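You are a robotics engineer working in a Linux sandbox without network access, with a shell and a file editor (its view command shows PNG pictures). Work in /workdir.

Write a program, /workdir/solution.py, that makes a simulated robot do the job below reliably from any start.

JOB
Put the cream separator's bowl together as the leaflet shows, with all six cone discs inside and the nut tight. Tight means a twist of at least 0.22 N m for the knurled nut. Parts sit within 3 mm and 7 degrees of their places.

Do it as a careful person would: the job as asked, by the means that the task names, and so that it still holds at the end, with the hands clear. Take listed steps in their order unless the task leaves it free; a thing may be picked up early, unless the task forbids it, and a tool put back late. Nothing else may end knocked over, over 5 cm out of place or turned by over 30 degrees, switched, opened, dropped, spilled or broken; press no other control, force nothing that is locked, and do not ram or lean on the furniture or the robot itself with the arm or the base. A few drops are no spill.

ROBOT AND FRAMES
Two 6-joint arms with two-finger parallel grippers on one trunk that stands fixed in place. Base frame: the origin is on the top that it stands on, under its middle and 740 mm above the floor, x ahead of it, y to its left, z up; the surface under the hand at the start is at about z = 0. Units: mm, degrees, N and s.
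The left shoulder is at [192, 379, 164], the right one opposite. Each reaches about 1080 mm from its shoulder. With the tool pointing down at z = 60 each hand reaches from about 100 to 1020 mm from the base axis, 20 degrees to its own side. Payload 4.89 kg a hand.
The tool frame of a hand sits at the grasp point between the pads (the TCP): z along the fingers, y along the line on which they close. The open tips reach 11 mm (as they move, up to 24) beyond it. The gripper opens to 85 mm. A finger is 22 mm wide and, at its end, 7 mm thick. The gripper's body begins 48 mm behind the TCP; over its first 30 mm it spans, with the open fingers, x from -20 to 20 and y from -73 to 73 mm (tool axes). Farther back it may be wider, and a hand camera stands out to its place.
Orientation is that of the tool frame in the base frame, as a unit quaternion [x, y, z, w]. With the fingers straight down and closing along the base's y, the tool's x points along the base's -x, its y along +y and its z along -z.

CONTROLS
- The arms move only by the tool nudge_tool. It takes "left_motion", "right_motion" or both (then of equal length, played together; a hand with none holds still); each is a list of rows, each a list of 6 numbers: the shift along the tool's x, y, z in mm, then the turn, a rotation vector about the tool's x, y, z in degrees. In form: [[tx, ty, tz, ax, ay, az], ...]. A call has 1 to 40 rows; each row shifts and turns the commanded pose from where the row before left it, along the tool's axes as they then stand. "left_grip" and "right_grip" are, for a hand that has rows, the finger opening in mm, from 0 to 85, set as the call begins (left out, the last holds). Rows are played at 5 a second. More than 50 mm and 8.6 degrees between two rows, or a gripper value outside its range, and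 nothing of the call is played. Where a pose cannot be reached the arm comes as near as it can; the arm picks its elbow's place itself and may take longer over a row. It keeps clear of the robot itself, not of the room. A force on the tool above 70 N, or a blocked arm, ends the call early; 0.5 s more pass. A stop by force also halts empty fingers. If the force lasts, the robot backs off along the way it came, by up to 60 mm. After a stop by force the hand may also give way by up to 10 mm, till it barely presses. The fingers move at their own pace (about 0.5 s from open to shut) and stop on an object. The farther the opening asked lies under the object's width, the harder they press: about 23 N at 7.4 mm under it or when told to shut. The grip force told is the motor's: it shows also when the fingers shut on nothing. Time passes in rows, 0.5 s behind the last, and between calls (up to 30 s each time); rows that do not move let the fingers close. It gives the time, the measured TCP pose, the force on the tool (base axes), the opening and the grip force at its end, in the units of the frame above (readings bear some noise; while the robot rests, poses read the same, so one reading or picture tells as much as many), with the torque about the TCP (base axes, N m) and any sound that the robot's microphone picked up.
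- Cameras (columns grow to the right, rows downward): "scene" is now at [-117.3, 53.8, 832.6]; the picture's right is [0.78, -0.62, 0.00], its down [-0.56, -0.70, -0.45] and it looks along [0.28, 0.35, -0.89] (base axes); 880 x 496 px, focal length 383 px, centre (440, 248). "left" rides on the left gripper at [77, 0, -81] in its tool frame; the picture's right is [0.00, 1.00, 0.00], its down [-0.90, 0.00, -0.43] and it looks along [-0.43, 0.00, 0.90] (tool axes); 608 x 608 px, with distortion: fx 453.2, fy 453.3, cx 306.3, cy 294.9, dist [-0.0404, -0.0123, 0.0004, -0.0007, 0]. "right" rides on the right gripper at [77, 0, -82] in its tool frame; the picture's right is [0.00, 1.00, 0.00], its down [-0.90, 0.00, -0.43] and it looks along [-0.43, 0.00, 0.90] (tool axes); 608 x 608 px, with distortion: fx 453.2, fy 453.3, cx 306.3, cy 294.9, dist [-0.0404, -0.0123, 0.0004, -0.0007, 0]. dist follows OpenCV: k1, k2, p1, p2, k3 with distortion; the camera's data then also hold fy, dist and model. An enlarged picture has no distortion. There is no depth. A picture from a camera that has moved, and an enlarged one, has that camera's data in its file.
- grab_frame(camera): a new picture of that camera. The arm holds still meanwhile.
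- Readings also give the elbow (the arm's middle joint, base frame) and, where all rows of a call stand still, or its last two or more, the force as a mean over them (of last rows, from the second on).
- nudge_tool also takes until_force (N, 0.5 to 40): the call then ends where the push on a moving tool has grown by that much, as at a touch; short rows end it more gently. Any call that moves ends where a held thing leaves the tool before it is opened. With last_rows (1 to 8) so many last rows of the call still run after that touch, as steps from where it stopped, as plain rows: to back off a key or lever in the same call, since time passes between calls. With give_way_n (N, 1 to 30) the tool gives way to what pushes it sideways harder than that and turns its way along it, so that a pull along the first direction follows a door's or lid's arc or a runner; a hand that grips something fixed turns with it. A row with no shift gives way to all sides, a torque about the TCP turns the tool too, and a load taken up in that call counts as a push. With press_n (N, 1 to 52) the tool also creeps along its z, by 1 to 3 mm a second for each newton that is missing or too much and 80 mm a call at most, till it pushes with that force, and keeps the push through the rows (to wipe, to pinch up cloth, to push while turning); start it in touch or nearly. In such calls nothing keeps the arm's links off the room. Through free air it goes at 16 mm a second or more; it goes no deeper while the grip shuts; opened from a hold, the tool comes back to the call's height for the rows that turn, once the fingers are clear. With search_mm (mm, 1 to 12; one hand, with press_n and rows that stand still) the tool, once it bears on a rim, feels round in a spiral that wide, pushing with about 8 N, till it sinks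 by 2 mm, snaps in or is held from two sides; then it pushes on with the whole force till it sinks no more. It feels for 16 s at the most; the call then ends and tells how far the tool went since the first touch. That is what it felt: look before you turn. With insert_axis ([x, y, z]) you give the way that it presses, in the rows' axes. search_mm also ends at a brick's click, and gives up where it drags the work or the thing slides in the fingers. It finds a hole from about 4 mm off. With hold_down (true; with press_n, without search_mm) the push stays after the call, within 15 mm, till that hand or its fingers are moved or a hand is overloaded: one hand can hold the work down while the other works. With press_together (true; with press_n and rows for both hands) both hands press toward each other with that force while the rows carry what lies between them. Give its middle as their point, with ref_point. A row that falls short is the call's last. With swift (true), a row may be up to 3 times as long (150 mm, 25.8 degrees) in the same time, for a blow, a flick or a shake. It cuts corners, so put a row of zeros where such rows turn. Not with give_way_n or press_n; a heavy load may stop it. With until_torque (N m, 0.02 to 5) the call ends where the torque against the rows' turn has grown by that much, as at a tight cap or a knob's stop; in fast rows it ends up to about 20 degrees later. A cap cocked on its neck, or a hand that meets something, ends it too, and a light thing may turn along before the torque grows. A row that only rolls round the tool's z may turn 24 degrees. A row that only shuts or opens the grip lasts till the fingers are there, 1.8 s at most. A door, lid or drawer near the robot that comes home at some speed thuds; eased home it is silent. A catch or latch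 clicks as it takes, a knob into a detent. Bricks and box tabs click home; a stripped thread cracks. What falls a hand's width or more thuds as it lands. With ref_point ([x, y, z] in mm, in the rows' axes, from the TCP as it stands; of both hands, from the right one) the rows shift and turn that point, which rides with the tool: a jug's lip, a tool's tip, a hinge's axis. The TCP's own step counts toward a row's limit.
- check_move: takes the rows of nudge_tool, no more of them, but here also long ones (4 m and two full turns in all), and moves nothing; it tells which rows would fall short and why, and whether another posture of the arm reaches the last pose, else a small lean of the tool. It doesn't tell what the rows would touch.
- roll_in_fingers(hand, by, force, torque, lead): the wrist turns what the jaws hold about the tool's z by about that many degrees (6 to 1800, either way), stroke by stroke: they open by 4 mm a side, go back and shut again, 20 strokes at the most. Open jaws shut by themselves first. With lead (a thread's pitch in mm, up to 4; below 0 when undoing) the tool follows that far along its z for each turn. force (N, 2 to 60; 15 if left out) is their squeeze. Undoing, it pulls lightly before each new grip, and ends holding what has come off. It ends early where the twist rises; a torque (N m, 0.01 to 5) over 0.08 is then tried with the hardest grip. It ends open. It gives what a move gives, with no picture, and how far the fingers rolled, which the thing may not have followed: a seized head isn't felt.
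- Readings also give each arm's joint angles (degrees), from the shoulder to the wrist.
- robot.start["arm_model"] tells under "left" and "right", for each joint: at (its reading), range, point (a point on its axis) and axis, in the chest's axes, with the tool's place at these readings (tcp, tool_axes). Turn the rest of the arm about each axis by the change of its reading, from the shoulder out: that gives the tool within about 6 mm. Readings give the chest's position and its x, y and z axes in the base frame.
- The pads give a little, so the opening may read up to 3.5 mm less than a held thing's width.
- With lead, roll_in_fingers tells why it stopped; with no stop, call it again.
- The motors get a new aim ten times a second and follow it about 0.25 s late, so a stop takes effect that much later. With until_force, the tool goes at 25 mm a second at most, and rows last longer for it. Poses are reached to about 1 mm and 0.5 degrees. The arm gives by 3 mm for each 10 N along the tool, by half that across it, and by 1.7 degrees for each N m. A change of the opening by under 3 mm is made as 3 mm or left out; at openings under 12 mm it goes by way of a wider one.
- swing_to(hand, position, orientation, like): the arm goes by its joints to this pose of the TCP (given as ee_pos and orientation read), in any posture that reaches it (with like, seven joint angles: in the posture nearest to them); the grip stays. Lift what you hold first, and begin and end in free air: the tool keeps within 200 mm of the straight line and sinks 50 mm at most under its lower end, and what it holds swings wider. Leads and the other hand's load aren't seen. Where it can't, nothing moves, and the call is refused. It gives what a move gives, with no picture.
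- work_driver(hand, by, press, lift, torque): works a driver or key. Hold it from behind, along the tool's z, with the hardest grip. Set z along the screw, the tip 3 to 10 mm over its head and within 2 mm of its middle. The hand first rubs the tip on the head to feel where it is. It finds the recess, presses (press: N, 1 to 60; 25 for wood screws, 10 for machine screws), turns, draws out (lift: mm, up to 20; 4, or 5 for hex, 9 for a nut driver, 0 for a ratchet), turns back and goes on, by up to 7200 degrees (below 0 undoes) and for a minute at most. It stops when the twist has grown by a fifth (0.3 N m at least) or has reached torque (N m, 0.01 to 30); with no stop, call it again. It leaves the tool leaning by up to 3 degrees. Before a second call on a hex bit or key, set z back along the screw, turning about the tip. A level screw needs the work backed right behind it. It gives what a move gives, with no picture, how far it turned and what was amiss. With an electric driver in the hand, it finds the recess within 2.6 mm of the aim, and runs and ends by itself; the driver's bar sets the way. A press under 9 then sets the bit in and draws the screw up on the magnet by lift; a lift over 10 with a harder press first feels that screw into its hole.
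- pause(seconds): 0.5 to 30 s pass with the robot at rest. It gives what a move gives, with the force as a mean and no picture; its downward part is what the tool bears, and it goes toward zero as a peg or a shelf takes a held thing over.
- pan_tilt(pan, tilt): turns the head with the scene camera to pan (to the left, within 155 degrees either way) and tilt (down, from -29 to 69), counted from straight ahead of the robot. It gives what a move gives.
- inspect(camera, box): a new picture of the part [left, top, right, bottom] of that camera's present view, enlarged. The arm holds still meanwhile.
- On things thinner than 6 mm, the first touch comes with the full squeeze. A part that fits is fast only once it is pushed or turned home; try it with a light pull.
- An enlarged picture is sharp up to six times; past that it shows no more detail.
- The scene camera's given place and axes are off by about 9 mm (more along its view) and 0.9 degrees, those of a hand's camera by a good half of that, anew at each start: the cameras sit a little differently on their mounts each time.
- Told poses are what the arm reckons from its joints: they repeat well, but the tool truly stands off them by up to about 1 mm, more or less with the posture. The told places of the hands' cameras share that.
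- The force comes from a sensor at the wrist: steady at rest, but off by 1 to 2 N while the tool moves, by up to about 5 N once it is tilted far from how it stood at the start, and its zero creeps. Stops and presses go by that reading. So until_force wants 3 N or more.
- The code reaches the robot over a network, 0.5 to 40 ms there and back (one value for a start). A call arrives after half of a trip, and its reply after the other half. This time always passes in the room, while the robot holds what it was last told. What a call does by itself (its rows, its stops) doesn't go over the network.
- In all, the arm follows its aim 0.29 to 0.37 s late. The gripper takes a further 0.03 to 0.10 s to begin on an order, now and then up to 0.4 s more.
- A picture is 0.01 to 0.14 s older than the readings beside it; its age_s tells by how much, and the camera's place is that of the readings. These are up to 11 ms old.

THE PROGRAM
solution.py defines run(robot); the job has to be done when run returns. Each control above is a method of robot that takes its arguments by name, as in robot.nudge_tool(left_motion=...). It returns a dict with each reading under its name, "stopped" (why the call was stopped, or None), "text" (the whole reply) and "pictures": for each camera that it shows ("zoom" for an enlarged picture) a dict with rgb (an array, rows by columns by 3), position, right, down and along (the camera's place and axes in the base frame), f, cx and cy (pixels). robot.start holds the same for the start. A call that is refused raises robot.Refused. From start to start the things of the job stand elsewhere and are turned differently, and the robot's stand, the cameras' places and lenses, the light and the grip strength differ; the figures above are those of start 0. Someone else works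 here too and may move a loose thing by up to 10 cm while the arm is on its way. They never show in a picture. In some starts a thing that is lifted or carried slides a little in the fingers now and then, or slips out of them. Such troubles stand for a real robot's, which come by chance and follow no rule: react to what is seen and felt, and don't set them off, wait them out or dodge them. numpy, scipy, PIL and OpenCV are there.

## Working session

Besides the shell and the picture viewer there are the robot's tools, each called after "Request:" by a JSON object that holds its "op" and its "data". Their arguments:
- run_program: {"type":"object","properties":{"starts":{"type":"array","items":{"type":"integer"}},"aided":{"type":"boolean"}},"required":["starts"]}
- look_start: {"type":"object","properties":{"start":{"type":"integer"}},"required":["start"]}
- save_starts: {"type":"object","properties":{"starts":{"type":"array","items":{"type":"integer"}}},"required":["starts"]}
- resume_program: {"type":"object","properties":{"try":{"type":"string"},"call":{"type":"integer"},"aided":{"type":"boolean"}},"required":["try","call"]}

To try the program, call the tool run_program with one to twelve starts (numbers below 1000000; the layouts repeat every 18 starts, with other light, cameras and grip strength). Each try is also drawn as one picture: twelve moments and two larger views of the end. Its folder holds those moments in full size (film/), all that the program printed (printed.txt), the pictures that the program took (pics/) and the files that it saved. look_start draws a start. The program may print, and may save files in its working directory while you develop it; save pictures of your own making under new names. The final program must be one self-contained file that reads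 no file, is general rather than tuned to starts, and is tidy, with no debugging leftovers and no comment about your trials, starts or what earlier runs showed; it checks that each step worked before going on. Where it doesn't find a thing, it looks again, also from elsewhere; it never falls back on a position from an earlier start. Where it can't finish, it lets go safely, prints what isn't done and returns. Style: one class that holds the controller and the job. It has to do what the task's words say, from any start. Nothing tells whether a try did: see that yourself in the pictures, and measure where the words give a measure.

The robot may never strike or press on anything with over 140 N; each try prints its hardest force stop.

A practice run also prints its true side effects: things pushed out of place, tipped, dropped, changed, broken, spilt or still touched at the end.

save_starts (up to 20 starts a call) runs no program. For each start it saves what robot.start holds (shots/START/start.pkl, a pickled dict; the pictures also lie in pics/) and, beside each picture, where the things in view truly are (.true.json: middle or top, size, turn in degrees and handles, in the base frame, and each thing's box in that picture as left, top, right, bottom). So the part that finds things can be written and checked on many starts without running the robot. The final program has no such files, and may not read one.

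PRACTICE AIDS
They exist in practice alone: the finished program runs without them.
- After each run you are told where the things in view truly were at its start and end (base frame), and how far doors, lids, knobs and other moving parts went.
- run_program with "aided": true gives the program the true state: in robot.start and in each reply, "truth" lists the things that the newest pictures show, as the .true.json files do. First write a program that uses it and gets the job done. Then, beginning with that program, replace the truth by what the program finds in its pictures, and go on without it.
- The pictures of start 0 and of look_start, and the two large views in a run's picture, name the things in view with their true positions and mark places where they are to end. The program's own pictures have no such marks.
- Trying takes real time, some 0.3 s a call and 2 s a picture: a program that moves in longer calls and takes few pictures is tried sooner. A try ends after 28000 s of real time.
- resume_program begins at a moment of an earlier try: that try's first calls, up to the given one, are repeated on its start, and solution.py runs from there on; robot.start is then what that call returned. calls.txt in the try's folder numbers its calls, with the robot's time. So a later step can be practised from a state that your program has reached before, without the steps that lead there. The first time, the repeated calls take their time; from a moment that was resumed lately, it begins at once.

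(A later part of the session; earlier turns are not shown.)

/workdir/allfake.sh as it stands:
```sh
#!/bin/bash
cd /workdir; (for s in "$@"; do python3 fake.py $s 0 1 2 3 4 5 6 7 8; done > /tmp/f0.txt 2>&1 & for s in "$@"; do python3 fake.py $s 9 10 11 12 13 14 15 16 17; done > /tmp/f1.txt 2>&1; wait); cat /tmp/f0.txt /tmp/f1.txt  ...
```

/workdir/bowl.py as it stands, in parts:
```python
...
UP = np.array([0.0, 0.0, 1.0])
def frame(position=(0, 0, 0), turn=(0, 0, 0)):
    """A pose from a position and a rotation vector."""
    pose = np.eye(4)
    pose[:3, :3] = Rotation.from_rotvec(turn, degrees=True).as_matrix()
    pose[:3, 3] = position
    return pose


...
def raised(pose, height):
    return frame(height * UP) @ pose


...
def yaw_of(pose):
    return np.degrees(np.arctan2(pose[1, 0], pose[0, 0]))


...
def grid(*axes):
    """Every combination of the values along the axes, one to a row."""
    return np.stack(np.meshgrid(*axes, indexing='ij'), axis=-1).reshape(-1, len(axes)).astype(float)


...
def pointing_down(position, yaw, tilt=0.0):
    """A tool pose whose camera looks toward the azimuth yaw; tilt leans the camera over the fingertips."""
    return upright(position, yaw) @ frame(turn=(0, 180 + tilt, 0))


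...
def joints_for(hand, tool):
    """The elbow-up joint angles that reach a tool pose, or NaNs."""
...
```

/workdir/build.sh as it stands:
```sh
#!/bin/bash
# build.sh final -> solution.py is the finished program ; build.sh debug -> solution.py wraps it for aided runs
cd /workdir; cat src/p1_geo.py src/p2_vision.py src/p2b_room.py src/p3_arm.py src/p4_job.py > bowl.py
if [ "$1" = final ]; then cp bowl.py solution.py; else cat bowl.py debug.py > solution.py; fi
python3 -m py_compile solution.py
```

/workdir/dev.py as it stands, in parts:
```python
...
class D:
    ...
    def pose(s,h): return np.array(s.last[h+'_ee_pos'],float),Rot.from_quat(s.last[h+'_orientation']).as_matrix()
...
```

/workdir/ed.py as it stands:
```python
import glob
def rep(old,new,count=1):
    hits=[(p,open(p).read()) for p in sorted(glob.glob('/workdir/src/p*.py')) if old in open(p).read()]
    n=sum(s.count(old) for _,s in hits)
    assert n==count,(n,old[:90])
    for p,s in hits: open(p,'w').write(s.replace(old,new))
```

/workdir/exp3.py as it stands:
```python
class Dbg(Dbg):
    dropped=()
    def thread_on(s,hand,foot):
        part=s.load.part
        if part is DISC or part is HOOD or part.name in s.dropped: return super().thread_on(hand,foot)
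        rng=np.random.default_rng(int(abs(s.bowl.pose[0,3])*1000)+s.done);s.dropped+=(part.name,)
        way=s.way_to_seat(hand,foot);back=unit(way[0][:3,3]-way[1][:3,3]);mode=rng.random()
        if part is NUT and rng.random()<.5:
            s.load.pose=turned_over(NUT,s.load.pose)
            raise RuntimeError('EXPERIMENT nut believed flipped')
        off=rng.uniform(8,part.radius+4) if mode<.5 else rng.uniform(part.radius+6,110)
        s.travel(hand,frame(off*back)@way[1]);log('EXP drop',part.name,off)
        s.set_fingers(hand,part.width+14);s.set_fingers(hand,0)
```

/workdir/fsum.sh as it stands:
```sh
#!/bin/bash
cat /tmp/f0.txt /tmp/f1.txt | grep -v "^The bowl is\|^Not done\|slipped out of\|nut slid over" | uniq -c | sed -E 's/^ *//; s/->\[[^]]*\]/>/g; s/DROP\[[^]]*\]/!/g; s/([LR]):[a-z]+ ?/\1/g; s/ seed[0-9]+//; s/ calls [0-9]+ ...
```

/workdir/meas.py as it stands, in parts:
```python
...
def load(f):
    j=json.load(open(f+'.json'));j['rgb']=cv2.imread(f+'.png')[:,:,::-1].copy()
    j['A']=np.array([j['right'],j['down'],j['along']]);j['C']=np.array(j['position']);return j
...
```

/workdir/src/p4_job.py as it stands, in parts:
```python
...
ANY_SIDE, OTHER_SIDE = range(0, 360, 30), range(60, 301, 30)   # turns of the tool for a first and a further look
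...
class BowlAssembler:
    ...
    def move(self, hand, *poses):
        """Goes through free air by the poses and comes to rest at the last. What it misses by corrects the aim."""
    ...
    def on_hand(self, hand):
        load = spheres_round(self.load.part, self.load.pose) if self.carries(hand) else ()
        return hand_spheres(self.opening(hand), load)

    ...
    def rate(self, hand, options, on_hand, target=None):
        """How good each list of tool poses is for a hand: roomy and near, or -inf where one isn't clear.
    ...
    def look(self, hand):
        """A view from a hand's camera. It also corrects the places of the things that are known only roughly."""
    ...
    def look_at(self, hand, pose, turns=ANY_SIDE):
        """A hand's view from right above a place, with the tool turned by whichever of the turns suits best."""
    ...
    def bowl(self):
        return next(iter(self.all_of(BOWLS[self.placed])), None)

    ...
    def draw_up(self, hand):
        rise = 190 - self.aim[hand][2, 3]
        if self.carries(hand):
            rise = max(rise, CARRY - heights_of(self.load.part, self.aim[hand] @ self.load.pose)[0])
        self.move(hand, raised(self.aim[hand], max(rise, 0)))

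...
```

```bash
cd /workdir && DROP=1 V=1 python3 fake.py 0 5 | grep -B25 -m1 "was short" | cut -c1-200; DROP=1 V=1 python3 fake.py 0 14 | grep -B8 -A8 -m1 "no room" | cut -c1-200
```

```text
PLAN right False [ 55.  29.  76. 105.  90. 150.] [ 61.  27.  85. 112.  90. -89.] 2
    r 40 [260. 220. 153.] [ 61.  27.  85. 112.  90. -89.] 34.6
    r 1 [260. 220. 153.] [ 61.  27.  85. 112.  90. -89.] 34.6
PLAN right False [ 61.  27.  85. 112.  90. -89.] [ 61.  27.  85. 112.  90. -89.] 2
    r 2 [260. 220. 153.] [ 61.  27.  85. 112.  90. -89.] 34.6
    r 3 [260. 220.  27.] [ 61.  36.  92. 128.  90. -89.] 34.6
    r 2 [260. 220.  27.] [ 61.  36.  92. 128.  90. -89.] 46.0
    r 5 [260. 220. 190.] [ 61.  25.  82. 107.  90. -89.] 46.0
TAKE right nut [260. 220.  15.]
PLAN right False [ 61.  25.  82. 107.  90. -89.] [  61.   25.   82.  107.   90. -149.] 2
    r 10 [260. 220. 190.] [  61.   25.   82.  107.   90. -149.] 42.0
PLAN right False [  61.   25.   82.  107.   90. -149.] [ 61.  25.  82. 107.  90.  91.] 2
    r 37 [260. 220. 190.] [ 61.  25.  82. 107.  90.  91.] 42.0
PLAN right False [ 61.  25.  82. 107.  90.  91.] [ 87.  34.  83. 111. 135. 100.] 2
    r 15 [251. 222.  67.] [ 77.  39.  93. 135. 135.  85.] 42.6
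    r 1 [251. 222.  29.] [ 77.  43.  94. 140. 135.  85.] 42.6
    r 2 [251. 222.  29.] [ 77.  43.  94. 140. 135.  85.] 34.6
    r 7 [251. 222. 155.] [ 77.  32.  90. 125. 135.  85.] 34.6
PLAN right False [ 77.  32.  90. 125. 135.  85.] [ 69.  62.  23.  42. 105. -15.] 3
    r 40 [240. 241. 152.] [ 69.  62.  23.  42. 105. -15.] 34.6
PLAN right False [ 69.  62.  23.  42. 105. -15.] [ 67.  65.  18.  39. 100. -10.] 2
    r 3 [243. 241. 152.] [ 67.  65.  18.  39. 100. -10.] 34.6
    r 3 [243. 241.  26.] [ 67.  66.  34.  56. 100. -10.] 34.6
    r 2 [243. 241.  26.] [ 67.  66.  34.  56. 100. -10.] 46.6
    r 5 [243. 241. 149.] [ 67.  65.  19.  39. 100. -10.] 46.6
Step 11: the right hand was short.
Step 2: the disc carrier slipped out of the fingers.
    r 2 [209. 400. 173.] [ 66.  47.  51. 101.  75. -77.] 12.0
    r 2 [209. 400. 190.] [ 66.  46.  50.  99.  75. -77.] 12.0
PLAN right False [ 66.  46.  50.  99.  75. -77.] [ 66.  53.  16.  69.  90. -35.] 2
    r 9 [259. 372. 318.] [ 66.  53.  16.  69.  90. -35.] 12.0
TAKE right disc carrier [188. 499.   0.]
PLAN right False [ 66.  53.  16.  69.  90. -35.] [ 66.  54.  39. 102.  72. -64.] 2
    r 7 [226. 457. 180.] [ 66.  54.  39. 102.  72. -64.] 27.0
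Step 2: the right hand has no room to look.
    r 2 [226. 457. 190.] [ 66.  54.  38. 100.  72. -64.] 27.0
TAKE right disc carrier [188. 499.   0.]
PLAN right False [ 66.  54.  38. 100.  72. -64.] [ 66.  54.  39. 102.  72. -64.] 2
    r 2 [226. 457. 180.] [ 66.  54.  39. 102.  72. -64.] 27.0
Step 2: the right hand has no room to look.
    r 2 [226. 457. 190.] [ 66.  54.  38. 100.  72. -64.] 27.0
TAKE left disc carrier [188. 499.   0.]
PLAN left False [ 64. -12.  30.  18.  90.   0.] [ 54.   4. 110. 113.  90.  50.] 2Traceback (most recent call last):
  File "/workdir/fake.py", line 174, in <module>
    try: c.run()
         ~~~~~^^
  File "bowl", line 1797, in run
  File "bowl", line 1747, in do_step
  File "bowl", line 1739, in fetch
  File "/workdir/fake.py", line 163, in take
    t.part is DISC and os.environ.get('DROP') or s.log.append(h[0].upper()+':'+t.part.name.split()[0][:4]);V and print('TAKE',h,t.part.name,t.pose[:3,3]);super().take(h,t)
                                                                                                                                                          ~~~~~~~~~~~~^^^^^
  File "bowl", line 1444, in take
  File "bowl", line 930, in set_fingers
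  File "bowl", line 891, in nudge
  File "bowl", line 868, in call
  File "/workdir/fake.py", line 98, in nudge_tool
    if V: print('   ',h[0],len(a[h+'_motion']),s.cmd[h][:3,3],s.q[h],s.w[h])
          ~~~~~^^^^^^^^^^^^^^^^^^^^^^^^^^^^^^^^^^^^^^^^^^^^^^^^^^^^^^^^^^^^^
BrokenPipeError: [Errno 32] Broken pipe
Traceback (most recent call last):
  File "/workdir/fake.py", line 176, in <module>
    print(f'== L{L} seed{seed} done {c.done} sim {R.t:.0f} calls {R.calls} cpu {time.time()-t0:.0f}',' '.join(c.log),R.events,flush=True)
    ~~~~~^^^^^^^^^^^^^^^^^^^^^^^^^^^^^^^^^^^^^^^^^^^^^^^^^^^^^^^^^^^^^^^^^^^^^^^^^^^^^^^^^^^^^^^^^^^^^^^^^^^^^^^^^^^^^^^^^^^^^^^^^^^^^^^^
BrokenPipeError: [Errno 32] Broken pipe
Exception ignored on flushing sys.stdout:
BrokenPipeError: [Errno 32] Broken pipe
```

```bash
cd /workdir && python3 - <<'EOF'
from ed import rep
rep("then=[raised(over, look[2, 3] - over[2, 3]), over])","then=[lifted, over])")
rep('''    def draw_up(self, hand):
''','''    def draw_up(self, hand):
        """Raises a hand clear of the parts, as far as the arm reaches."""
''')
rep('''        self.move(hand, raised(self.aim[hand], max(rise, 0)))
''','''        poses = [raised(self.aim[hand], share * max(rise, 0)) for share in (1, 0.8, 0.6, 0.4)]
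        self.move(hand, next((pose for pose in poses if joints_for(hand, pose)[2] > 10), self.aim[hand]))
''')
rep('''ANY_SIDE, OTHER_SIDE = range(0, 360, 30), range(60, 301, 30)   # turns of the tool for a first and a further look
''','')
rep('''    def look_at(self, hand, pose, turns=ANY_SIDE):
        """A hand's view from right above a place, with the tool turned by whichever of the turns suits best."""
        place, yaw = pose[:3, 3], yaw_of(self.aim[hand]) + 180
        options = [[pointing_down(place, yaw + turn, tilt) @ frame(-max(190 - place[2], 135) * UP)]
                   for tilt in (0, -20) for turn in turns]
        ratings = self.rate(hand, options, self.on_hand(hand)) - np.repeat((0, 15), len(turns))
''','''    def look_at(self, hand, pose, new_side=False):
        """A hand's view from right above a place. For a new side, the tool is turned if there is room for that."""
        place, yaw = pose[:3, 3], yaw_of(self.aim[hand]) + 180
        tilts, turns = grid((0, -20), np.arange(-180, 180, 30)).T
        options = [[pointing_down(place, yaw + turn, tilt) @ frame(-max(190 - place[2], 135) * UP)]
                   for tilt, turn in zip(tilts, turns)]
        ratings = self.rate(hand, options, self.on_hand(hand)) - 15 * (tilts < 0) - 3 * new_side * (60 - abs(turns)).clip(0)
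''')
rep('''        for turns in (ANY_SIDE, OTHER_SIDE):
''','''        for new_side in (False, True):
''')
rep("self.look_at(hand, frame(middle), turns)","self.look_at(hand, frame(middle), new_side)")
rep('''        for turns in (ANY_SIDE, OTHER_SIDE, OTHER_SIDE):
            view = self.look_at(hand, raised(self.bowl.pose, foot), turns)
''','''        for new_side in (False, True, True):
            view = self.look_at(hand, raised(self.bowl.pose, foot), new_side)
''')
EOF
time DROP=1 ./allfake.sh 1 > /dev/null; ./fsum.sh
```

```text
1 Step 9: the base is no longer where it was seen.
11 Step 11: neither hand can get at the nut.
1 == L0 done 10 sim 616 cpu 35 ? L!0 LL!0 R>0 LL!180 L>117 L>0 L? >0 L>0 LL!0 ? LL!90 ? ['nut[170.  46.]>@6', 'base[309. 484.]>@8']
1 Step 4: the base is no longer where it was seen.
1 == L1 done 11 sim 713 cpu 23 ? L!0 ? ? LL!0 LR!180 ? R>117 R^178 >0 RR!97 R^192 >0 RR>0 L!90 ? L>0 L['base[323. 203.]>@3', 'nut[103.  57.]>@10']
1 Step 10: the hood is no longer where it was seen.
1 == L2 done 11 sim 601 cpu 17 ? R!0 RR!0 RR!180 R^183 >117 R>0 RRR!0 RR!90 R>0 R['hood[ 323. -244.]>@1', 'hood[ 399. -217.]>@8']
1 Step 11: neither hand can get at the nut.
1 == L3 done 11 sim 739 cpu 21 ? R!0 RR!112 R>0 RL!117 L^186 >0 LL!97 L^185 >0 LL!90 ? ? L>90 L>0 L['top disc[ 179. -138.]>@1', 'hood[ 358. -210.]>@1']
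1 Step 1: no clear way for the left hand.
1 Step 5: the base is no longer where it was seen.
1 Step 11: no clear way for the left hand.
1 == L4 done 11 sim 897 cpu 121 ? ? ? ? ? R>0 R!0 RR!112 R>112 R>0 RL!180 ? L>117 L>0 LL!0 LL!180 L^178 >180 L>90 LR>0 L['base[220. -20.]>@4', 'hood[ 81. 112.]>@6']
1 Step 9: the top disc is no longer where it was seen.
1 == L5 done 11 sim 719 cpu 21 ? R!0 ? LL!0 LR!117 ? LL>117 L>0 LL!97 ? L^193 >0 LL!90 L>0 L['top disc[138. 211.]>@8', 'nut[199. -31.]>@9']
1 Step 10: the base is no longer where it was seen.
1 == L6 done 11 sim 751 cpu 36 ? ? ? ? L!0 LR!112 R^192 >0 RR!117 ? R>117 R>0 RR!97 R^194 >0 R? ^242 ^242 R>0 R!90 ? R>0 R['disc carrier[191. 380.]>@0', 'base[311. 245.]>@9']
1 Step 1: the right hand cannot get at the sealing ring.
1 Step 8: the base is no longer where it was seen.
1 == L7 done 11 sim 709 cpu 23 ? R!0 RLR!0 R>0 R!180 R>117 R>0 RR!0 RR>0 R!90 R>0 R['hood[135.   9.]>@4', 'base[282. 254.]>@7']
1 Step 10: the base is no longer where it was seen.
1 Step 10: the hood cannot be got onto the spindle as it is held.
1 == L8 done 11 sim 848 cpu 101 ? ? R>0 R!0 RR!0 RL!117 ? R>0 RR!0 R>0 LL!180 L^178 >180 L^695 ^695 >90 L>0 L['nut[278. 246.]>@6', 'base[120. 120.]>@9']
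1 == L9 done 11 sim 637 cpu 21 ? R!0 ? RR!0 RR!117 ? R>0 RR!97 R>0 RR!90 R>0 R['top disc[ 15. 216.]>@6', 'nut[101.  49.]>@9']
1 Step 11: the fingers missed the nut.
1 Step 11: the base is no longer where it was seen.
1 == L10 done 11 sim 637 cpu 17 ? R!0 RR!112 L>0 LR!117 R>0 RR!0 RR!90 R>0 R['hood[ 372. -333.]>@5', 'base[273.  19.]>@10']
1 == L11 done 11 sim 670 cpu 22 R!0 RR!112 ? R>0 RL!117 ? R>0 RR!97 R^185 >0 RR!90 ? R>0 R['hood[257. -69.]>@1', 'disc carrier[451. 200.]>@1']
1 Step 1: the base is no longer where it was seen.
1 == L12 done 11 sim 676 cpu 46 R!0 R? ^326 ^326 R!0 R>0 >0 R!117 R>0 RR!0 RR!90 ? R>0 R['base[290. 284.]>@0', 'nut[ 10. 250.]>@9']
1 Step 1: the base is no longer where it was seen.
1 == L13 done 11 sim 632 cpu 16 ? R!0 RR!0 RL!180 L>117 L^186 >0 LL!0 LL!90 L>0 L['base[171. 162.]>@0', 'hood[ 299. -203.]>@0']
1 == L14 done 11 sim 665 cpu 43 ? R!0 RR!112 R>0 RR!117 ? R>117 R>0 RR!0 RR!90 ? ? R>90 R>0 R['hood[230. -44.]>@0', 'nut[ 20. 258.]>@8']
1 Step 1: the right hand cannot get at the sealing ring.
1 Step 9: the base is no longer where it was seen.
1 == L15 done 11 sim 663 cpu 23 ? R!0 RRL!112 L^182 >0 LL!180 L>117 L>0 LR!0 RR!90 ? R>0 R['nut[122. 234.]>@7', 'base[324. 227.]>@8']
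1 Step 1: the right hand cannot get at the sealing ring.
1 Step 1: the base is no longer where it was seen.
1 == L16 done 11 sim 781 cpu 32 ? ? ? R!0 RL? ? ? ? ? ^686 ? ^686 ^686 L>0 R!112 R^183 >0 RL!117 L^190 >0 LL!0 ? LR!90 ? R>0 R['base[232. 420.]>@0', 'hood[181. -74.]>@6']
1 Step 1: the base is no longer where it was seen.
1 Step 10: the hood is no longer where it was seen.
1 Step 10: no clear way for the left hand.
1 == L17 done 11 sim 880 cpu 106 ? ? R!0 LR!112 R>0 RR>0 L!180 ? L>117 L>0 LLL!97 L^663 ^663 >0 RL!180 R^178 >180 R>105 R>0 R['base[157. 283.]>@0', 'hood[131. -62.]>@8']
real	6m40.793s
user	11m44.469s
sys	0m5.033s
```

```bash
cd /workdir && grep "== L0" /tmp/f0.txt | cut -c1-600; python3 - <<'EOF'
import pickle
print(pickle.load(open('/tmp/survey0.pkl','rb'))[:2])
EOF
```

```text
== L0 seed1 done 10 sim 616 calls 373 cpu 35 ? L:seal DROP[214. 368.]0 L:seal L:disc DROP[147. 308.]0 R:disc ->[140. -20.]0 L:disc L:top DROP[366. 544.]180 L:top ->[309. 271.]117 L:top ->[287. 231.]0 L:top ? ->[280. 280.]0 L:base ->[360. 200.]0 L:top L:hood DROP[228. 229.]0 ? L:hood L:nut DROP[393. 138.]90 ? ['nut[170.  46.]->[97. 24.]@6', 'base[309. 484.]->[256. 463.]@8']
([namespace(normal=array([0.71325045, 0.70090926, 0.        ]), offset=np.float64(1178.4206153810305), wall=np.True_), namespace(normal=array([-0.70090926,  0.71325045,  0.        ]), offset=np.float64(327.5106327867652), wall=np.False_), namespace(normal=array([-0.71325045, -0.70090926,  0.        ]), offset=np.float64(321.5868640566865), wall=np.False_), namespace(normal=array([ 0.70090926, -0.71325045,  0.        ]), offset=np.float64(541.5262596509145), wall=np.True_)], array([[ -0.85192391,   0.52366559,   0.        , 517.66666667],
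       [ -0.52366559,  -0.85192391,  -0.        ,  51.33333333],
       [ -0.        ,   0.        ,   1.        ,   0.        ],
       [  0.        ,   0.        ,   0.        ,   1.        ]]))
```

```bash
cd /workdir && ./build.sh debug && cat exp3.py >> solution.py
```

```text
(no output)
```

Request:
{"op": "run_program", "data": {"starts": [290,291,293,294,297,298,301,303], "aided": true}}

```text
start 290: the program ran to its end; ended at 789 s after 342 calls; force stops 0; side effects: none; picture: runs/034_start290/film.png
truly, at the start (base frame, mm): separator bowl base middle [108.0, 95.0, 52.0], turned 65.0 degrees; cone disc middle [224.0, 164.0, 36.0], turned -90.0 degrees; cone disc middle [224.0, 260.0, 36.0], turned -79.0 degrees; cone disc middle [320.0, 164.0, 36.0], turned -57.0 degrees; cone disc middle [320.0, 260.0, 36.0], turned -46.0 degrees; cone disc middle [320.0, 356.0, 36.0], turned -35.0 degrees; disc carrier middle [343.0, 71.0, 25.0], turned 173.0 degrees; top disc middle [169.0, -68.0, 17.0], turned 176.0 degrees; sealing ring middle [340.0, -90.0, 17.0], turned -90.0 degrees; bowl hood middle [323.0, -244.0, 36.0], turned -3.0 degrees; knurled nut middle [226.0, 63.0, 8.0], turned -47.0 degrees; leaflet middle [588.0, 76.0, 133.0], turned -77.0 degrees
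truly, at the end (base frame, mm): separator bowl base middle [108.0, 95.0, 52.0], turned 65.0 degrees; sealing ring middle [108.0, 94.0, 17.0], turned 146.0 degrees; bowl hood middle [108.0, 94.0, 55.0], turned 57.0 degrees; knurled nut middle [226.0, 63.0, 8.0], turned -47.0 degrees; leaflet middle [588.0, 76.0, 133.0], turned -77.0 degrees
[call 40] Step 1: the sealing ring slipped out of the fingers.
[call 71] Step 2: the disc carrier slipped out of the fingers.
[call 79] Step 2: the disc carrier is not on the spindle.
[call 91] Step 2: the fingers met something 55 mm above their hold on the disc carrier.
[call 233] Step 9: the top disc slipped out of the fingers.
[call 297] Step 11: neither hand can get at the nut.
[call 304] Step 11: neither hand can get at the nut.
[call 311] Step 11: neither hand can get at the nut.
[call 318] Step 11: neither hand can get at the nut.
[call 326] Step 11: neither hand can get at the nut.
[call 329] Step 11: neither hand can get at the nut.
[call 331] Step 11: neither hand can get at the nut.
[call 333] Step 11: neither hand can get at the nut.
[call 335] Step 11: neither hand can get at the nut.
[call 337] Step 11: neither hand can get at the nut.
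[call 339] Step 11: neither hand can get at the nut.
[call 341] Step 11: neither hand can get at the nut.
Not done: nut
calls 342 pics 94 sim 789.0 real 1400 cpu 202 mem 268

start 291: the program ran to its end; ended at 1426 s after 553 calls; force stops 0; side effects: none; picture: runs/034_start291/film.png
truly, at the start (base frame, mm): separator bowl base middle [238.0, 136.0, 52.0], turned 96.0 degrees; cone disc middle [224.0, 264.0, 36.0], turned -90.0 degrees; cone disc middle [224.0, 360.0, 36.0], turned -79.0 degrees; cone disc middle [320.0, 264.0, 36.0], turned -57.0 degrees; cone disc middle [320.0, 360.0, 36.0], turned -46.0 degrees; disc carrier middle [101.0, 195.0, 25.0], turned 62.0 degrees; top disc middle [179.0, -138.0, 17.0], turned -10.0 degrees; sealing ring middle [340.0, 10.0, 17.0], turned -90.0 degrees; bowl hood middle [358.0, -210.0, 36.0], turned -169.0 degrees; knurled nut middle [82.0, 104.0, 8.0], turned 124.0 degrees; leaflet middle [589.0, 153.0, 133.0], turned -83.0 degrees
truly, at the end (base frame, mm): separator bowl base middle [238.0, 140.0, 52.0], turned 60.0 degrees; sealing ring middle [238.0, 140.0, 16.0], turned -72.0 degrees; bowl hood middle [239.0, 140.0, 55.0], turned -101.0 degrees; knurled nut middle [238.0, 140.0, 98.0], turned 6.0 degrees; leaflet middle [589.0, 153.0, 133.0], turned -83.0 degrees
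[call 46] Step 1: the sealing ring slipped out of the fingers.
[call 54] Step 1: the sealing ring is not on the spindle.
[call 102] Step 2: the disc carrier slipped out of the fingers.
[call 110] Step 2: the disc carrier is not on the spindle.
[call 118] Step 2: the fingers met something 40 mm above their hold on the disc carrier.
[call 145] Step 2: the disc carrier slipped out of the fingers.
[call 156] Step 2: the fingers met something 41 mm above their hold on the disc carrier.
[call 166] Step 2: the fingers met something 40 mm above their hold on the disc carrier.
[call 175] Step 2: the fingers met something 40 mm above their hold on the disc carrier.
[call 185] Step 2: the fingers met something 40 mm above their hold on the disc carrier.
[call 194] Step 2: the fingers met something 41 mm above their hold on the disc carrier.
[call 202] Step 2: the fingers met something 41 mm above their hold on the disc carrier.
[call 337] Step 9: the top disc slipped out of the fingers.
[call 345] Step 9: the top disc is not on the spindle.
[call 402] Step 11: the nut slipped out of the fingers.
[call 410] Step 11: the nut does not lie in its seat.
[call 416] Step 11: the fingers shut on 0 mm, not on the nut.
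[call 422] Step 11: the nut is no longer where it was seen.
The bowl is together and the nut is tight.
calls 553 pics 124 sim 1425.9 real 2674 cpu 316 mem 281

start 293: the program ran to its end; ended at 866 s after 295 calls; force stops 0; side effects: none; picture: runs/034_start293/film.png
truly, at the start (base frame, mm): separator bowl base middle [342.0, 220.0, 52.0], turned -148.0 degrees; cone disc middle [345.0, 382.0, 36.0], turned -135.0 degrees; cone disc middle [413.0, 450.0, 36.0], turned -124.0 degrees; cone disc middle [481.0, 518.0, 36.0], turned -113.0 degrees; cone disc middle [413.0, 314.0, 36.0], turned -102.0 degrees; cone disc middle [481.0, 382.0, 36.0], turned -91.0 degrees; cone disc middle [549.0, 450.0, 36.0], turned -80.0 degrees; disc carrier middle [163.0, 175.0, 25.0], turned 104.0 degrees; top disc middle [79.0, 281.0, 17.0], turned -165.0 degrees; sealing ring middle [247.0, 120.0, 17.0], turned -135.0 degrees; bowl hood middle [112.0, 57.0, 36.0], turned -14.0 degrees; knurled nut middle [199.0, -31.0, 8.0], turned 160.0 degrees; leaflet middle [505.0, 40.0, 133.0], turned -130.0 degrees
truly, at the end (base frame, mm): separator bowl base middle [342.0, 220.0, 52.0], turned -148.0 degrees; cone disc middle [343.0, 220.0, 39.0], turned -90.0 degrees; cone disc middle [413.0, 450.0, 36.0], turned -124.0 degrees; cone disc middle [481.0, 518.0, 36.0], turned -113.0 degrees; cone disc middle [342.0, 220.0, 35.0], turned -89.0 degrees; cone disc middle [481.0, 382.0, 36.0], turned -91.0 degrees; cone disc middle [549.0, 450.0, 36.0], turned -80.0 degrees; disc carrier middle [343.0, 220.0, 49.0], turned 30.0 degrees; top disc middle [79.0, 281.0, 17.0], turned -165.0 degrees; sealing ring middle [343.0, 219.0, 17.0], turned 130.0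 degrees; bowl hood middle [112.0, 57.0, 36.0], turned -14.0 degrees; knurled nut middle [199.0, -31.0, 8.0], turned 160.0 degrees; leaflet middle [505.0, 40.0, 133.0], turned -130.0 degrees
[call 35] Step 1: the sealing ring slipped out of the fingers.
[call 43] Step 1: the right hand cannot get at the sealing ring.
[call 65] Step 1: the fingers met something 17 mm above their hold on the sealing ring.
[call 95] Step 2: the disc carrier slipped out of the fingers.
[call 103] Step 2: the disc carrier is not on the spindle.
[call 112] Step 2: the fingers met something 53 mm above their hold on the disc carrier.
[call 120] Step 2: the fingers met something 53 mm above their hold on the disc carrier.
[call 203] Step 5: the fingers met something 11 mm above their hold on the cone disc.
Step 5: the left hand was stopped in row 3 (left hand): the held thing left the tool; the commanded pose is now the measured one.
[call 209] Step 5: the fingers met something 12 mm above their hold on the cone disc.
[call 219] Step 5: the fingers met something 10 mm above their hold on the cone disc.
[call 228] Step 5: the fingers met something 10 mm above their hold on the cone disc.
[call 237] Step 5: the fingers met something 10 mm above their hold on the cone disc.
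[call 247] Step 5: the fingers met something 10 mm above their hold on the cone disc.
[call 256] Step 5: the fingers met something 10 mm above their hold on the cone disc.
[call 266] Step 5: the fingers met something 10 mm above their hold on the cone disc.
[call 275] Step 5: the fingers met something 10 mm above their hold on the cone disc.
[call 285] Step 5: the fingers met something 10 mm above their hold on the cone disc.
[call 294] Step 5: the fingers met something 10 mm above their hold on the cone disc.
Not done: cone disc, cone disc, cone disc, cone disc, top disc, hood, nut
calls 295 pics 87 sim 866.5 real 1456 cpu 296 mem 269

start 294: the program ran to its end; ended at 1300 s after 545 calls; force stops 0; side effects: none; picture: runs/034_start294/film.png
truly, at the start (base frame, mm): separator bowl base middle [311.0, 245.0, 52.0], turned -125.0 degrees; cone disc middle [345.0, 382.0, 36.0], turned -135.0 degrees; cone disc middle [413.0, 450.0, 36.0], turned -124.0 degrees; cone disc middle [481.0, 518.0, 36.0], turned -113.0 degrees; cone disc middle [413.0, 314.0, 36.0], turned -102.0 degrees; cone disc middle [481.0, 382.0, 36.0], turned -91.0 degrees; cone disc middle [549.0, 450.0, 36.0], turned -80.0 degrees; top disc middle [82.0, 257.0, 17.0], turned -166.0 degrees; sealing ring middle [247.0, 120.0, 17.0], turned -135.0 degrees; bowl hood middle [186.0, 17.0, 36.0], turned 67.0 degrees; knurled nut middle [6.0, 177.0, 8.0], turned 148.0 degrees; leaflet middle [534.0, 39.0, 133.0], turned -140.0 degrees
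truly, at the end (base frame, mm): separator bowl base middle [311.0, 246.0, 52.0], turned -136.0 degrees; cone disc middle [311.0, 246.0, 39.0], turned -71.0 degrees; cone disc middle [311.0, 247.0, 47.0], turned -130.0 degrees; cone disc middle [311.0, 247.0, 55.0], turned -132.0 degrees; cone disc middle [311.0, 247.0, 35.0], turned -10.0 degrees; cone disc middle [311.0, 247.0, 43.0], turned -71.0 degrees; cone disc middle [311.0, 247.0, 51.0], turned 169.0 degrees; sealing ring middle [312.0, 247.0, 16.0], turned 134.0 degrees; bowl hood middle [311.0, 245.0, 55.0], turned 130.0 degrees; knurled nut middle [311.0, 246.0, 98.0], turned 157.0 degrees; leaflet middle [534.0, 39.0, 133.0], turned -140.0 degrees
[call 39] Step 1: the sealing ring slipped out of the fingers.
[call 83] Step 2: the disc carrier slipped out of the fingers.
[call 91] Step 2: the disc carrier is not on the spindle.
[call 227] Step 9: the top disc slipped out of the fingers.
[call 280] Step 11: EXPERIMENT nut believed flipped.
[call 332] Step 11: the nut slid over the thread, as it does when it is upside down.
[call 346] Step 11: the fingers met something 6 mm above their hold on the nut.
[call 354] Step 11: the fingers met something 8 mm above their hold on the nut.
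[call 362] Step 11: the fingers met something 6 mm above their hold on the nut.
The bowl is together and the nut is tight.
calls 545 pics 105 sim 1299.7 real 2579 cpu 198 mem 270

start 297: the program ran to its end; ended at 1210 s after 514 calls; force stops 0; side effects: none; picture: runs/034_start297/film.png
truly, at the start (base frame, mm): separator bowl base middle [341.0, 196.0, 52.0], turned -112.0 degrees; cone disc middle [345.0, 382.0, 36.0], turned -135.0 degrees; cone disc middle [413.0, 450.0, 36.0], turned -124.0 degrees; cone disc middle [481.0, 518.0, 36.0], turned -113.0 degrees; cone disc middle [413.0, 314.0, 36.0], turned -102.0 degrees; cone disc middle [481.0, 382.0, 36.0], turned -91.0 degrees; cone disc middle [549.0, 450.0, 36.0], turned -80.0 degrees; disc carrier middle [114.0, 157.0, 25.0], turned -35.0 degrees; top disc middle [15.0, 216.0, 17.0], turned 37.0 degrees; sealing ring middle [247.0, 120.0, 17.0], turned -135.0 degrees; bowl hood middle [223.0, 301.0, 36.0], turned -151.0 degrees; knurled nut middle [101.0, 49.0, 8.0], turned -157.0 degrees; leaflet middle [562.0, 82.0, 133.0], turned -131.0 degrees
truly, at the end (base frame, mm): separator bowl base middle [345.0, 196.0, 52.0], turned -164.0 degrees; cone disc middle [346.0, 197.0, 47.0], turned 159.0 degrees; cone disc middle [345.0, 196.0, 55.0], turned 159.0 degrees; cone disc middle [345.0, 196.0, 43.0], turned -81.0 degrees; cone disc middle [346.0, 196.0, 51.0], turned 159.0 degrees; sealing ring middle [345.0, 198.0, 17.0], turned -161.0 degrees; bowl hood middle [346.0, 195.0, 55.0], turned -167.0 degrees; knurled nut middle [345.0, 196.0, 98.0], turned -142.0 degrees; leaflet middle [562.0, 82.0, 133.0], turned -131.0 degrees
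[call 39] Step 1: the sealing ring slipped out of the fingers.
[call 47] Step 1: the sealing ring is not on the spindle.
[call 87] Step 2: the fingers shut on 0 mm, not on the disc carrier.
[call 93] Step 2: the disc carrier is no longer where it was seen.
[call 108] Step 2: the disc carrier slipped out of the fingers.
[call 116] Step 2: the disc carrier is not on the spindle.
[call 282] Step 9: the top disc slipped out of the fingers.
[call 323] Step 11: EXPERIMENT nut believed flipped.
[call 373] Step 11: the nut slid over the thread, as it does when it is upside down.
The bowl is together and the nut is tight.
calls 514 pics 112 sim 1209.7 real 2500 cpu 219 mem 274

start 298: the program ran to its end; ended at 1005 s after 427 calls; force stops 0; side effects: none; picture: runs/034_start298/film.png
truly, at the start (base frame, mm): separator bowl base middle [273.0, 19.0, 52.0], turned 5.0 degrees; cone disc middle [224.0, 164.0, 36.0], turned -90.0 degrees; cone disc middle [224.0, 260.0, 36.0], turned -79.0 degrees; cone disc middle [320.0, 164.0, 36.0], turned -57.0 degrees; cone disc middle [320.0, 260.0, 36.0], turned -46.0 degrees; cone disc middle [320.0, 356.0, 36.0], turned -35.0 degrees; disc carrier middle [184.0, -111.0, 25.0], turned 48.0 degrees; top disc middle [139.0, 38.0, 17.0], turned -113.0 degrees; sealing ring middle [340.0, -90.0, 17.0], turned -90.0 degrees; bowl hood middle [372.0, -333.0, 36.0], turned 42.0 degrees; knurled nut middle [282.0, -205.0, 8.0], turned 55.0 degrees; leaflet middle [575.0, 122.0, 133.0], turned -76.0 degrees
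truly, at the end (base frame, mm): separator bowl base middle [360.0, 42.0, 52.0], turned -92.0 degrees; cone disc middle [360.0, 42.0, 43.0], turned -40.0 degrees; sealing ring middle [359.0, 43.0, 17.0], turned -44.0 degrees; bowl hood middle [360.0, 41.0, 55.0], turned 122.0 degrees; knurled nut middle [123.0, -151.0, 16.0], turned -122.0 degrees; leaflet middle [575.0, 122.0, 133.0], turned -76.0 degrees
[call 40] Step 1: the sealing ring slipped out of the fingers.
[call 48] Step 1: the sealing ring does not lie in its seat.
[call 51] Step 1: the sealing ring is no longer where it was seen.
[call 77] Step 1: the fingers met something 14 mm above their hold on the sealing ring.
[call 97] Step 1: the sealing ring is no longer where it was seen.
[call 120] Step 1: the sealing ring is no longer where it was seen.
[call 143] Step 1: the sealing ring is no longer where it was seen.
[call 201] Step 2: the disc carrier slipped out of the fingers.
[call 209] Step 2: the disc carrier is not on the spindle.
[call 344] Step 9: the top disc slipped out of the fingers.
[call 391] Step 11: the nut slipped out of the fingers.
[call 399] Step 11: the nut does not lie in its seat.
[call 405] Step 11: the fingers shut on 0 mm, not on the nut.
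[call 410] Step 11: the nut is no longer where it was seen.
[call 412] Step 11: neither hand can get at the nut.
[call 414] Step 11: neither hand can get at the nut.
[call 416] Step 11: neither hand can get at the nut.
[call 418] Step 11: neither hand can get at the nut.
[call 420] Step 11: neither hand can get at the nut.
[call 422] Step 11: neither hand can get at the nut.
[call 424] Step 11: neither hand can get at the nut.
[call 426] Step 11: neither hand can get at the nut.
Not done: nut
calls 427 pics 119 sim 1004.8 real 1680 cpu 230 mem 293

start 301: the program ran to its end; ended at 824 s after 356 calls; force stops 0; side effects: none; picture: runs/034_start301/film.png
truly, at the start (base frame, mm): separator bowl base middle [171.0, 162.0, 52.0], turned 162.0 degrees; cone disc middle [224.0, 264.0, 36.0], turned -90.0 degrees; cone disc middle [320.0, 264.0, 36.0], turned -57.0 degrees; cone disc middle [320.0, 360.0, 36.0], turned -46.0 degrees; cone disc middle [320.0, 456.0, 36.0], turned -35.0 degrees; disc carrier middle [317.0, 148.0, 25.0], turned -91.0 degrees; top disc middle [178.0, 51.0, 17.0], turned 86.0 degrees; sealing ring middle [340.0, 10.0, 17.0], turned -90.0 degrees; bowl hood middle [299.0, -203.0, 36.0], turned -28.0 degrees; knurled nut middle [218.0, -46.0, 8.0], turned -87.0 degrees; leaflet middle [572.0, 284.0, 133.0], turned -83.0 degrees
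truly, at the end (base frame, mm): separator bowl base middle [169.0, 163.0, 52.0], turned 161.0 degrees; cone disc middle [169.0, 163.0, 39.0], turned -44.0 degrees; cone disc middle [169.0, 162.0, 43.0], turned -46.0 degrees; cone disc middle [169.0, 163.0, 51.0], turned 136.0 degrees; sealing ring middle [169.0, 164.0, 17.0], turned 133.0 degrees; bowl hood middle [170.0, 163.0, 55.0], turned 47.0 degrees; knurled nut middle [156.0, 275.0, 8.0], turned 81.0 degrees; leaflet middle [572.0, 284.0, 133.0], turned -83.0 degrees
[call 42] Step 1: the sealing ring slipped out of the fingers.
[call 52] Step 1: the sealing ring is not on the spindle.
[call 75] Step 2: the fingers shut on 0 mm, not on the disc carrier.
[call 90] Step 2: the disc carrier slipped out of the fingers.
[call 98] Step 2: the disc carrier is not on the spindle.
[call 251] Step 9: the top disc slipped out of the fingers.
[call 259] Step 9: the top disc is not on the spindle.
[call 332] Step 11: the nut slipped out of the fingers.
[call 335] Step 11: neither hand can get at the nut.
[call 337] Step 11: neither hand can get at the nut.
[call 339] Step 11: neither hand can get at the nut.
[call 341] Step 11: neither hand can get at the nut.
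[call 343] Step 11: neither hand can get at the nut.
[call 345] Step 11: neither hand can get at the nut.
[call 347] Step 11: neither hand can get at the nut.
[call 349] Step 11: neither hand can get at the nut.
[call 351] Step 11: neither hand can get at the nut.
[call 353] Step 11: neither hand can get at the nut.
[call 355] Step 11: neither hand can get at the nut.
Not done: nut
calls 356 pics 101 sim 823.7 real 1410 cpu 178 mem 269

start 303: the program ran to its end; ended at 1139 s after 455 calls; force stops 0; side effects: none; picture: runs/034_start303/film.png
truly, at the start (base frame, mm): separator bowl base middle [324.0, 227.0, 52.0], turned 154.0 degrees; cone disc middle [345.0, 382.0, 36.0], turned -135.0 degrees; cone disc middle [413.0, 450.0, 36.0], turned -124.0 degrees; cone disc middle [481.0, 518.0, 36.0], turned -113.0 degrees; cone disc middle [413.0, 314.0, 36.0], turned -102.0 degrees; cone disc middle [481.0, 382.0, 36.0], turned -91.0 degrees; cone disc middle [549.0, 450.0, 36.0], turned -80.0 degrees; disc carrier middle [466.0, 212.0, 25.0], turned -155.0 degrees; top disc middle [264.0, -12.0, 17.0], turned -166.0 degrees; sealing ring middle [247.0, 120.0, 17.0], turned -135.0 degrees; bowl hood middle [193.0, 296.0, 36.0], turned -179.0 degrees; knurled nut middle [122.0, 234.0, 8.0], turned -46.0 degrees; leaflet middle [579.0, 106.0, 133.0], turned -136.0 degrees
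truly, at the end (base frame, mm): separator bowl base middle [324.0, 229.0, 52.0], turned 102.0 degrees; cone disc middle [324.0, 229.0, 55.0], turned 158.0 degrees; cone disc middle [324.0, 229.0, 51.0], turned 158.0 degrees; cone disc middle [324.0, 228.0, 35.0], turned -142.0 degrees; cone disc middle [324.0, 229.0, 39.0], turned -142.0 degrees; cone disc middle [324.0, 229.0, 47.0], turned 98.0 degrees; bowl hood middle [324.0, 229.0, 55.0], turned 113.0 degrees; knurled nut middle [324.0, 229.0, 98.0], turned -177.0 degrees; leaflet middle [579.0, 106.0, 133.0], turned -136.0 degrees
[call 39] Step 1: the sealing ring slipped out of the fingers.
[call 45] Step 1: neither hand can get at the sealing ring.
[call 73] Step 2: the disc carrier slipped out of the fingers.
[call 81] Step 2: the disc carrier is not on the spindle.
[call 89] Step 2: the fingers met something 28 mm above their hold on the disc carrier.
[call 134] Step 2: the disc carrier slipped out of the fingers.
[call 244] Step 8: neither hand can get at the cone disc.
[call 250] Step 8: the cone disc is no longer where it was seen.
[call 269] Step 8: the cone disc is no longer where it was seen.
[call 273] Step 8: neither hand can get at the cone disc.
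[call 299] Step 9: the top disc slipped out of the fingers.
[call 341] Step 11: EXPERIMENT nut believed flipped.
[call 346] Step 11: the nut slipped out of the fingers.
The bowl is together and the nut is tight.
calls 455 pics 107 sim 1138.7 real 2403 cpu 313 mem 271
```

```bash
cd /workdir; grep -n "STEP 11" -A14 runs/034_start290/log.txt | cut -c1-260 | head -50; grep -n "NOTE" runs/034_start290/log.txt | cut -c1-330 | tail -12
```

```text
686:STEP 11 nut call 297
687-TROUBLE neither hand can get at the nut | truth [('separator', [108.0, 95.0, 52.0], 0), ('cone disc', [108.0, 95.0, 35.0], 0), ('cone disc', [108.0, 95.0, 43.0], 0), ('cone disc', [108.0, 95.0, 39.0], 0), ('cone disc', [108.0, 95.0, 47.0], 0), ('cone disc'
688-  #298 t713.4 (3) r rows2  [109.0, 95.6, 190.3] [  70.    6.  108.  113.   90. -160.] F [0.0, -0.4, -1.3] Tz 0.0 w 53.0 0.1  
689:STEP 11 nut call 298
690-  #299 pic75 (1) scene [327, 305, 593, 455]
691-      any nut [ 92.5 110.4  35.4] lean 96 score 0.33
692-NOTE base(109,95,0)2.00 missing ['nut']
693-  #300 pan_tilt {'pan': 60, 'tilt': 52} None
694-  #301 pic76 (1) scene [327, 285, 593, 435]
695-      any nut [277.7 199.1  18.3] lean 71 score 0.26
696-      any nut [265.1 299.1  49. ] lean 63 score 0.13
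697-NOTE base(109,95,0)2.00 missing ['nut']
698-  #302 pic77 (3) scene [409, 183, 675, 333]
699-      any nut [261.2 296.   47.6] lean 71 score 0.20
700-NOTE base(109,95,0)2.00 missing ['nut']
701-  #303 t726.3 (6) l rows16  [411.9, 86.0, 354.3] [  28.   -3.   92.   88.   90. -110.] F [0.3, -0.5, 1.1] Tz 0.0 w 85.3 0.1  
702-  #304 pic78 (1) left 
703-NOTE base(109,95,0)2.00 nut(223,62,0)0.90 missing []
--
706:STEP 11 nut call 305
707-  #306 pan_tilt {'pan': 20, 'tilt': 63} None
708-  #307 pic79 (1) scene [327, 285, 593, 435]
709-      any nut [ 92.7 109.9  27. ] lean 95 score 0.33
710-NOTE base(109,95,0)2.00 missing ['nut']
711-  #308 pan_tilt {'pan': 60, 'tilt': 52} None
712-  #309 pic80 (1) scene [430, 244, 696, 394]
713-      any nut [276.4 194.8  18.3] lean 72 score 0.28
714-      any nut [281.  308.2  18.3] lean 62 score 0.14
715-NOTE base(109,95,0)2.00 missing ['nut']
716-  #310 t738.0 (7) l rows2  [411.9, 86.1, 354.3] [  27.   -3.   92.   88.   90. -106.] F [0.1, -0.1, 1.1] Tz -0.01 w 85.3 0.2  
717-  #311 pic81 (1) left 
718-NOTE base(109,95,0)2.00 nut(224,62,0)0.88 missing []
719-TROUBLE neither hand can get at the nut | truth [('separator', [108.0, 95.0, 52.0], 0), ('cone disc', [108.0, 95.0, 35.0], 0), ('cone disc', [108.0, 95.0, 43.0], 0), ('cone disc', [108.0, 95.0, 39.0], 0), ('cone disc', [108.0, 95.0, 47.0], 0), ('cone disc'
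720-  #312 t740.3 (2) r rows2  [109.0, 95.6, 190.3] [  70.    6.  108.  113.   90. -160.] F [0.2, -0.8, -1.3] Tz 0.0 w 53.0 0.1  
721:STEP 11 nut call 312
722-  #313 pan_tilt {'pan': 20, 'tilt': 63} None
723-  #314 pic82 (1) scene [327, 285, 593, 435]
724-      any nut [ 93.7 111.2  30.8] lean 96 score 0.34
725-NOTE base(109,95,0)2.00 missing ['nut']
726-  #315 pan_tilt {'pan': 60, 'tilt': 52} None
727-  #316 pic83 (1) scene [430, 244, 696, 394]
728-      any nut [287.2 208.3  18.1] lean 78 score 0.29
729-      any nut [271.  300.3  38.3] lean 63 score 0.15
730-NOTE base(109,95,0)2.00 missing ['nut']
731-  #317 t750.2 (5) l rows4  [332.1, 43.7, 311.3] [  37.   -6.  101.   95.   90. -119.] F [-0.2, -0.3, 0.4] Tz -0.01 w 85.3 0.1  
732-  #318 pic84 (1) left 
733-NOTE base(109,95,0)2.00 nut(224,63,0)0.93 missing []
734-TROUBLE neither hand can get at the nut | truth [('separator', [108.0, 95.0, 52.0], 0), ('cone disc', [108.0, 95.0, 35.0], 0), ('cone disc', [108.0, 95.0, 43.0], 0), ('cone disc', [108.0, 95.0, 39.0], 0), ('cone disc', [108.0, 95.0, 47.0], 0), ('cone disc'
735-  #319 t752.6 (2) r rows2  [109.0, 95.6, 190.3] [  70.    6.  108.  113.   90. -160.] F [0.3, -0.6, -1.2] Tz 0.0 w 53.0 0.1  
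736:STEP 11 nut call 319
730:NOTE base(109,95,0)2.00 missing ['nut']
733:NOTE base(109,95,0)2.00 nut(224,63,0)0.93 missing []
740:NOTE base(109,95,0)2.00 missing ['nut']
745:NOTE base(109,95,0)2.00 missing ['nut']
750:NOTE base(109,95,0)2.00 nut(224,65,0)0.93 missing []
756:NOTE base(109,95,0)2.00 nut(231,57,0)0.91 missing []
761:NOTE base(109,95,0)2.00 nut(231,57,0)0.92 missing []
766:NOTE base(109,95,0)2.00 nut(231,57,0)0.92 missing []
771:NOTE base(109,95,0)2.00 nut(231,57,0)0.91 missing []
776:NOTE base(109,95,0)2.00 nut(231,57,0)0.92 missing []
781:NOTE base(109,95,0)2.00 nut(231,57,0)0.92 missing []
786:NOTE base(109,95,0)2.00 nut(231,57,0)0.92 missing []
```

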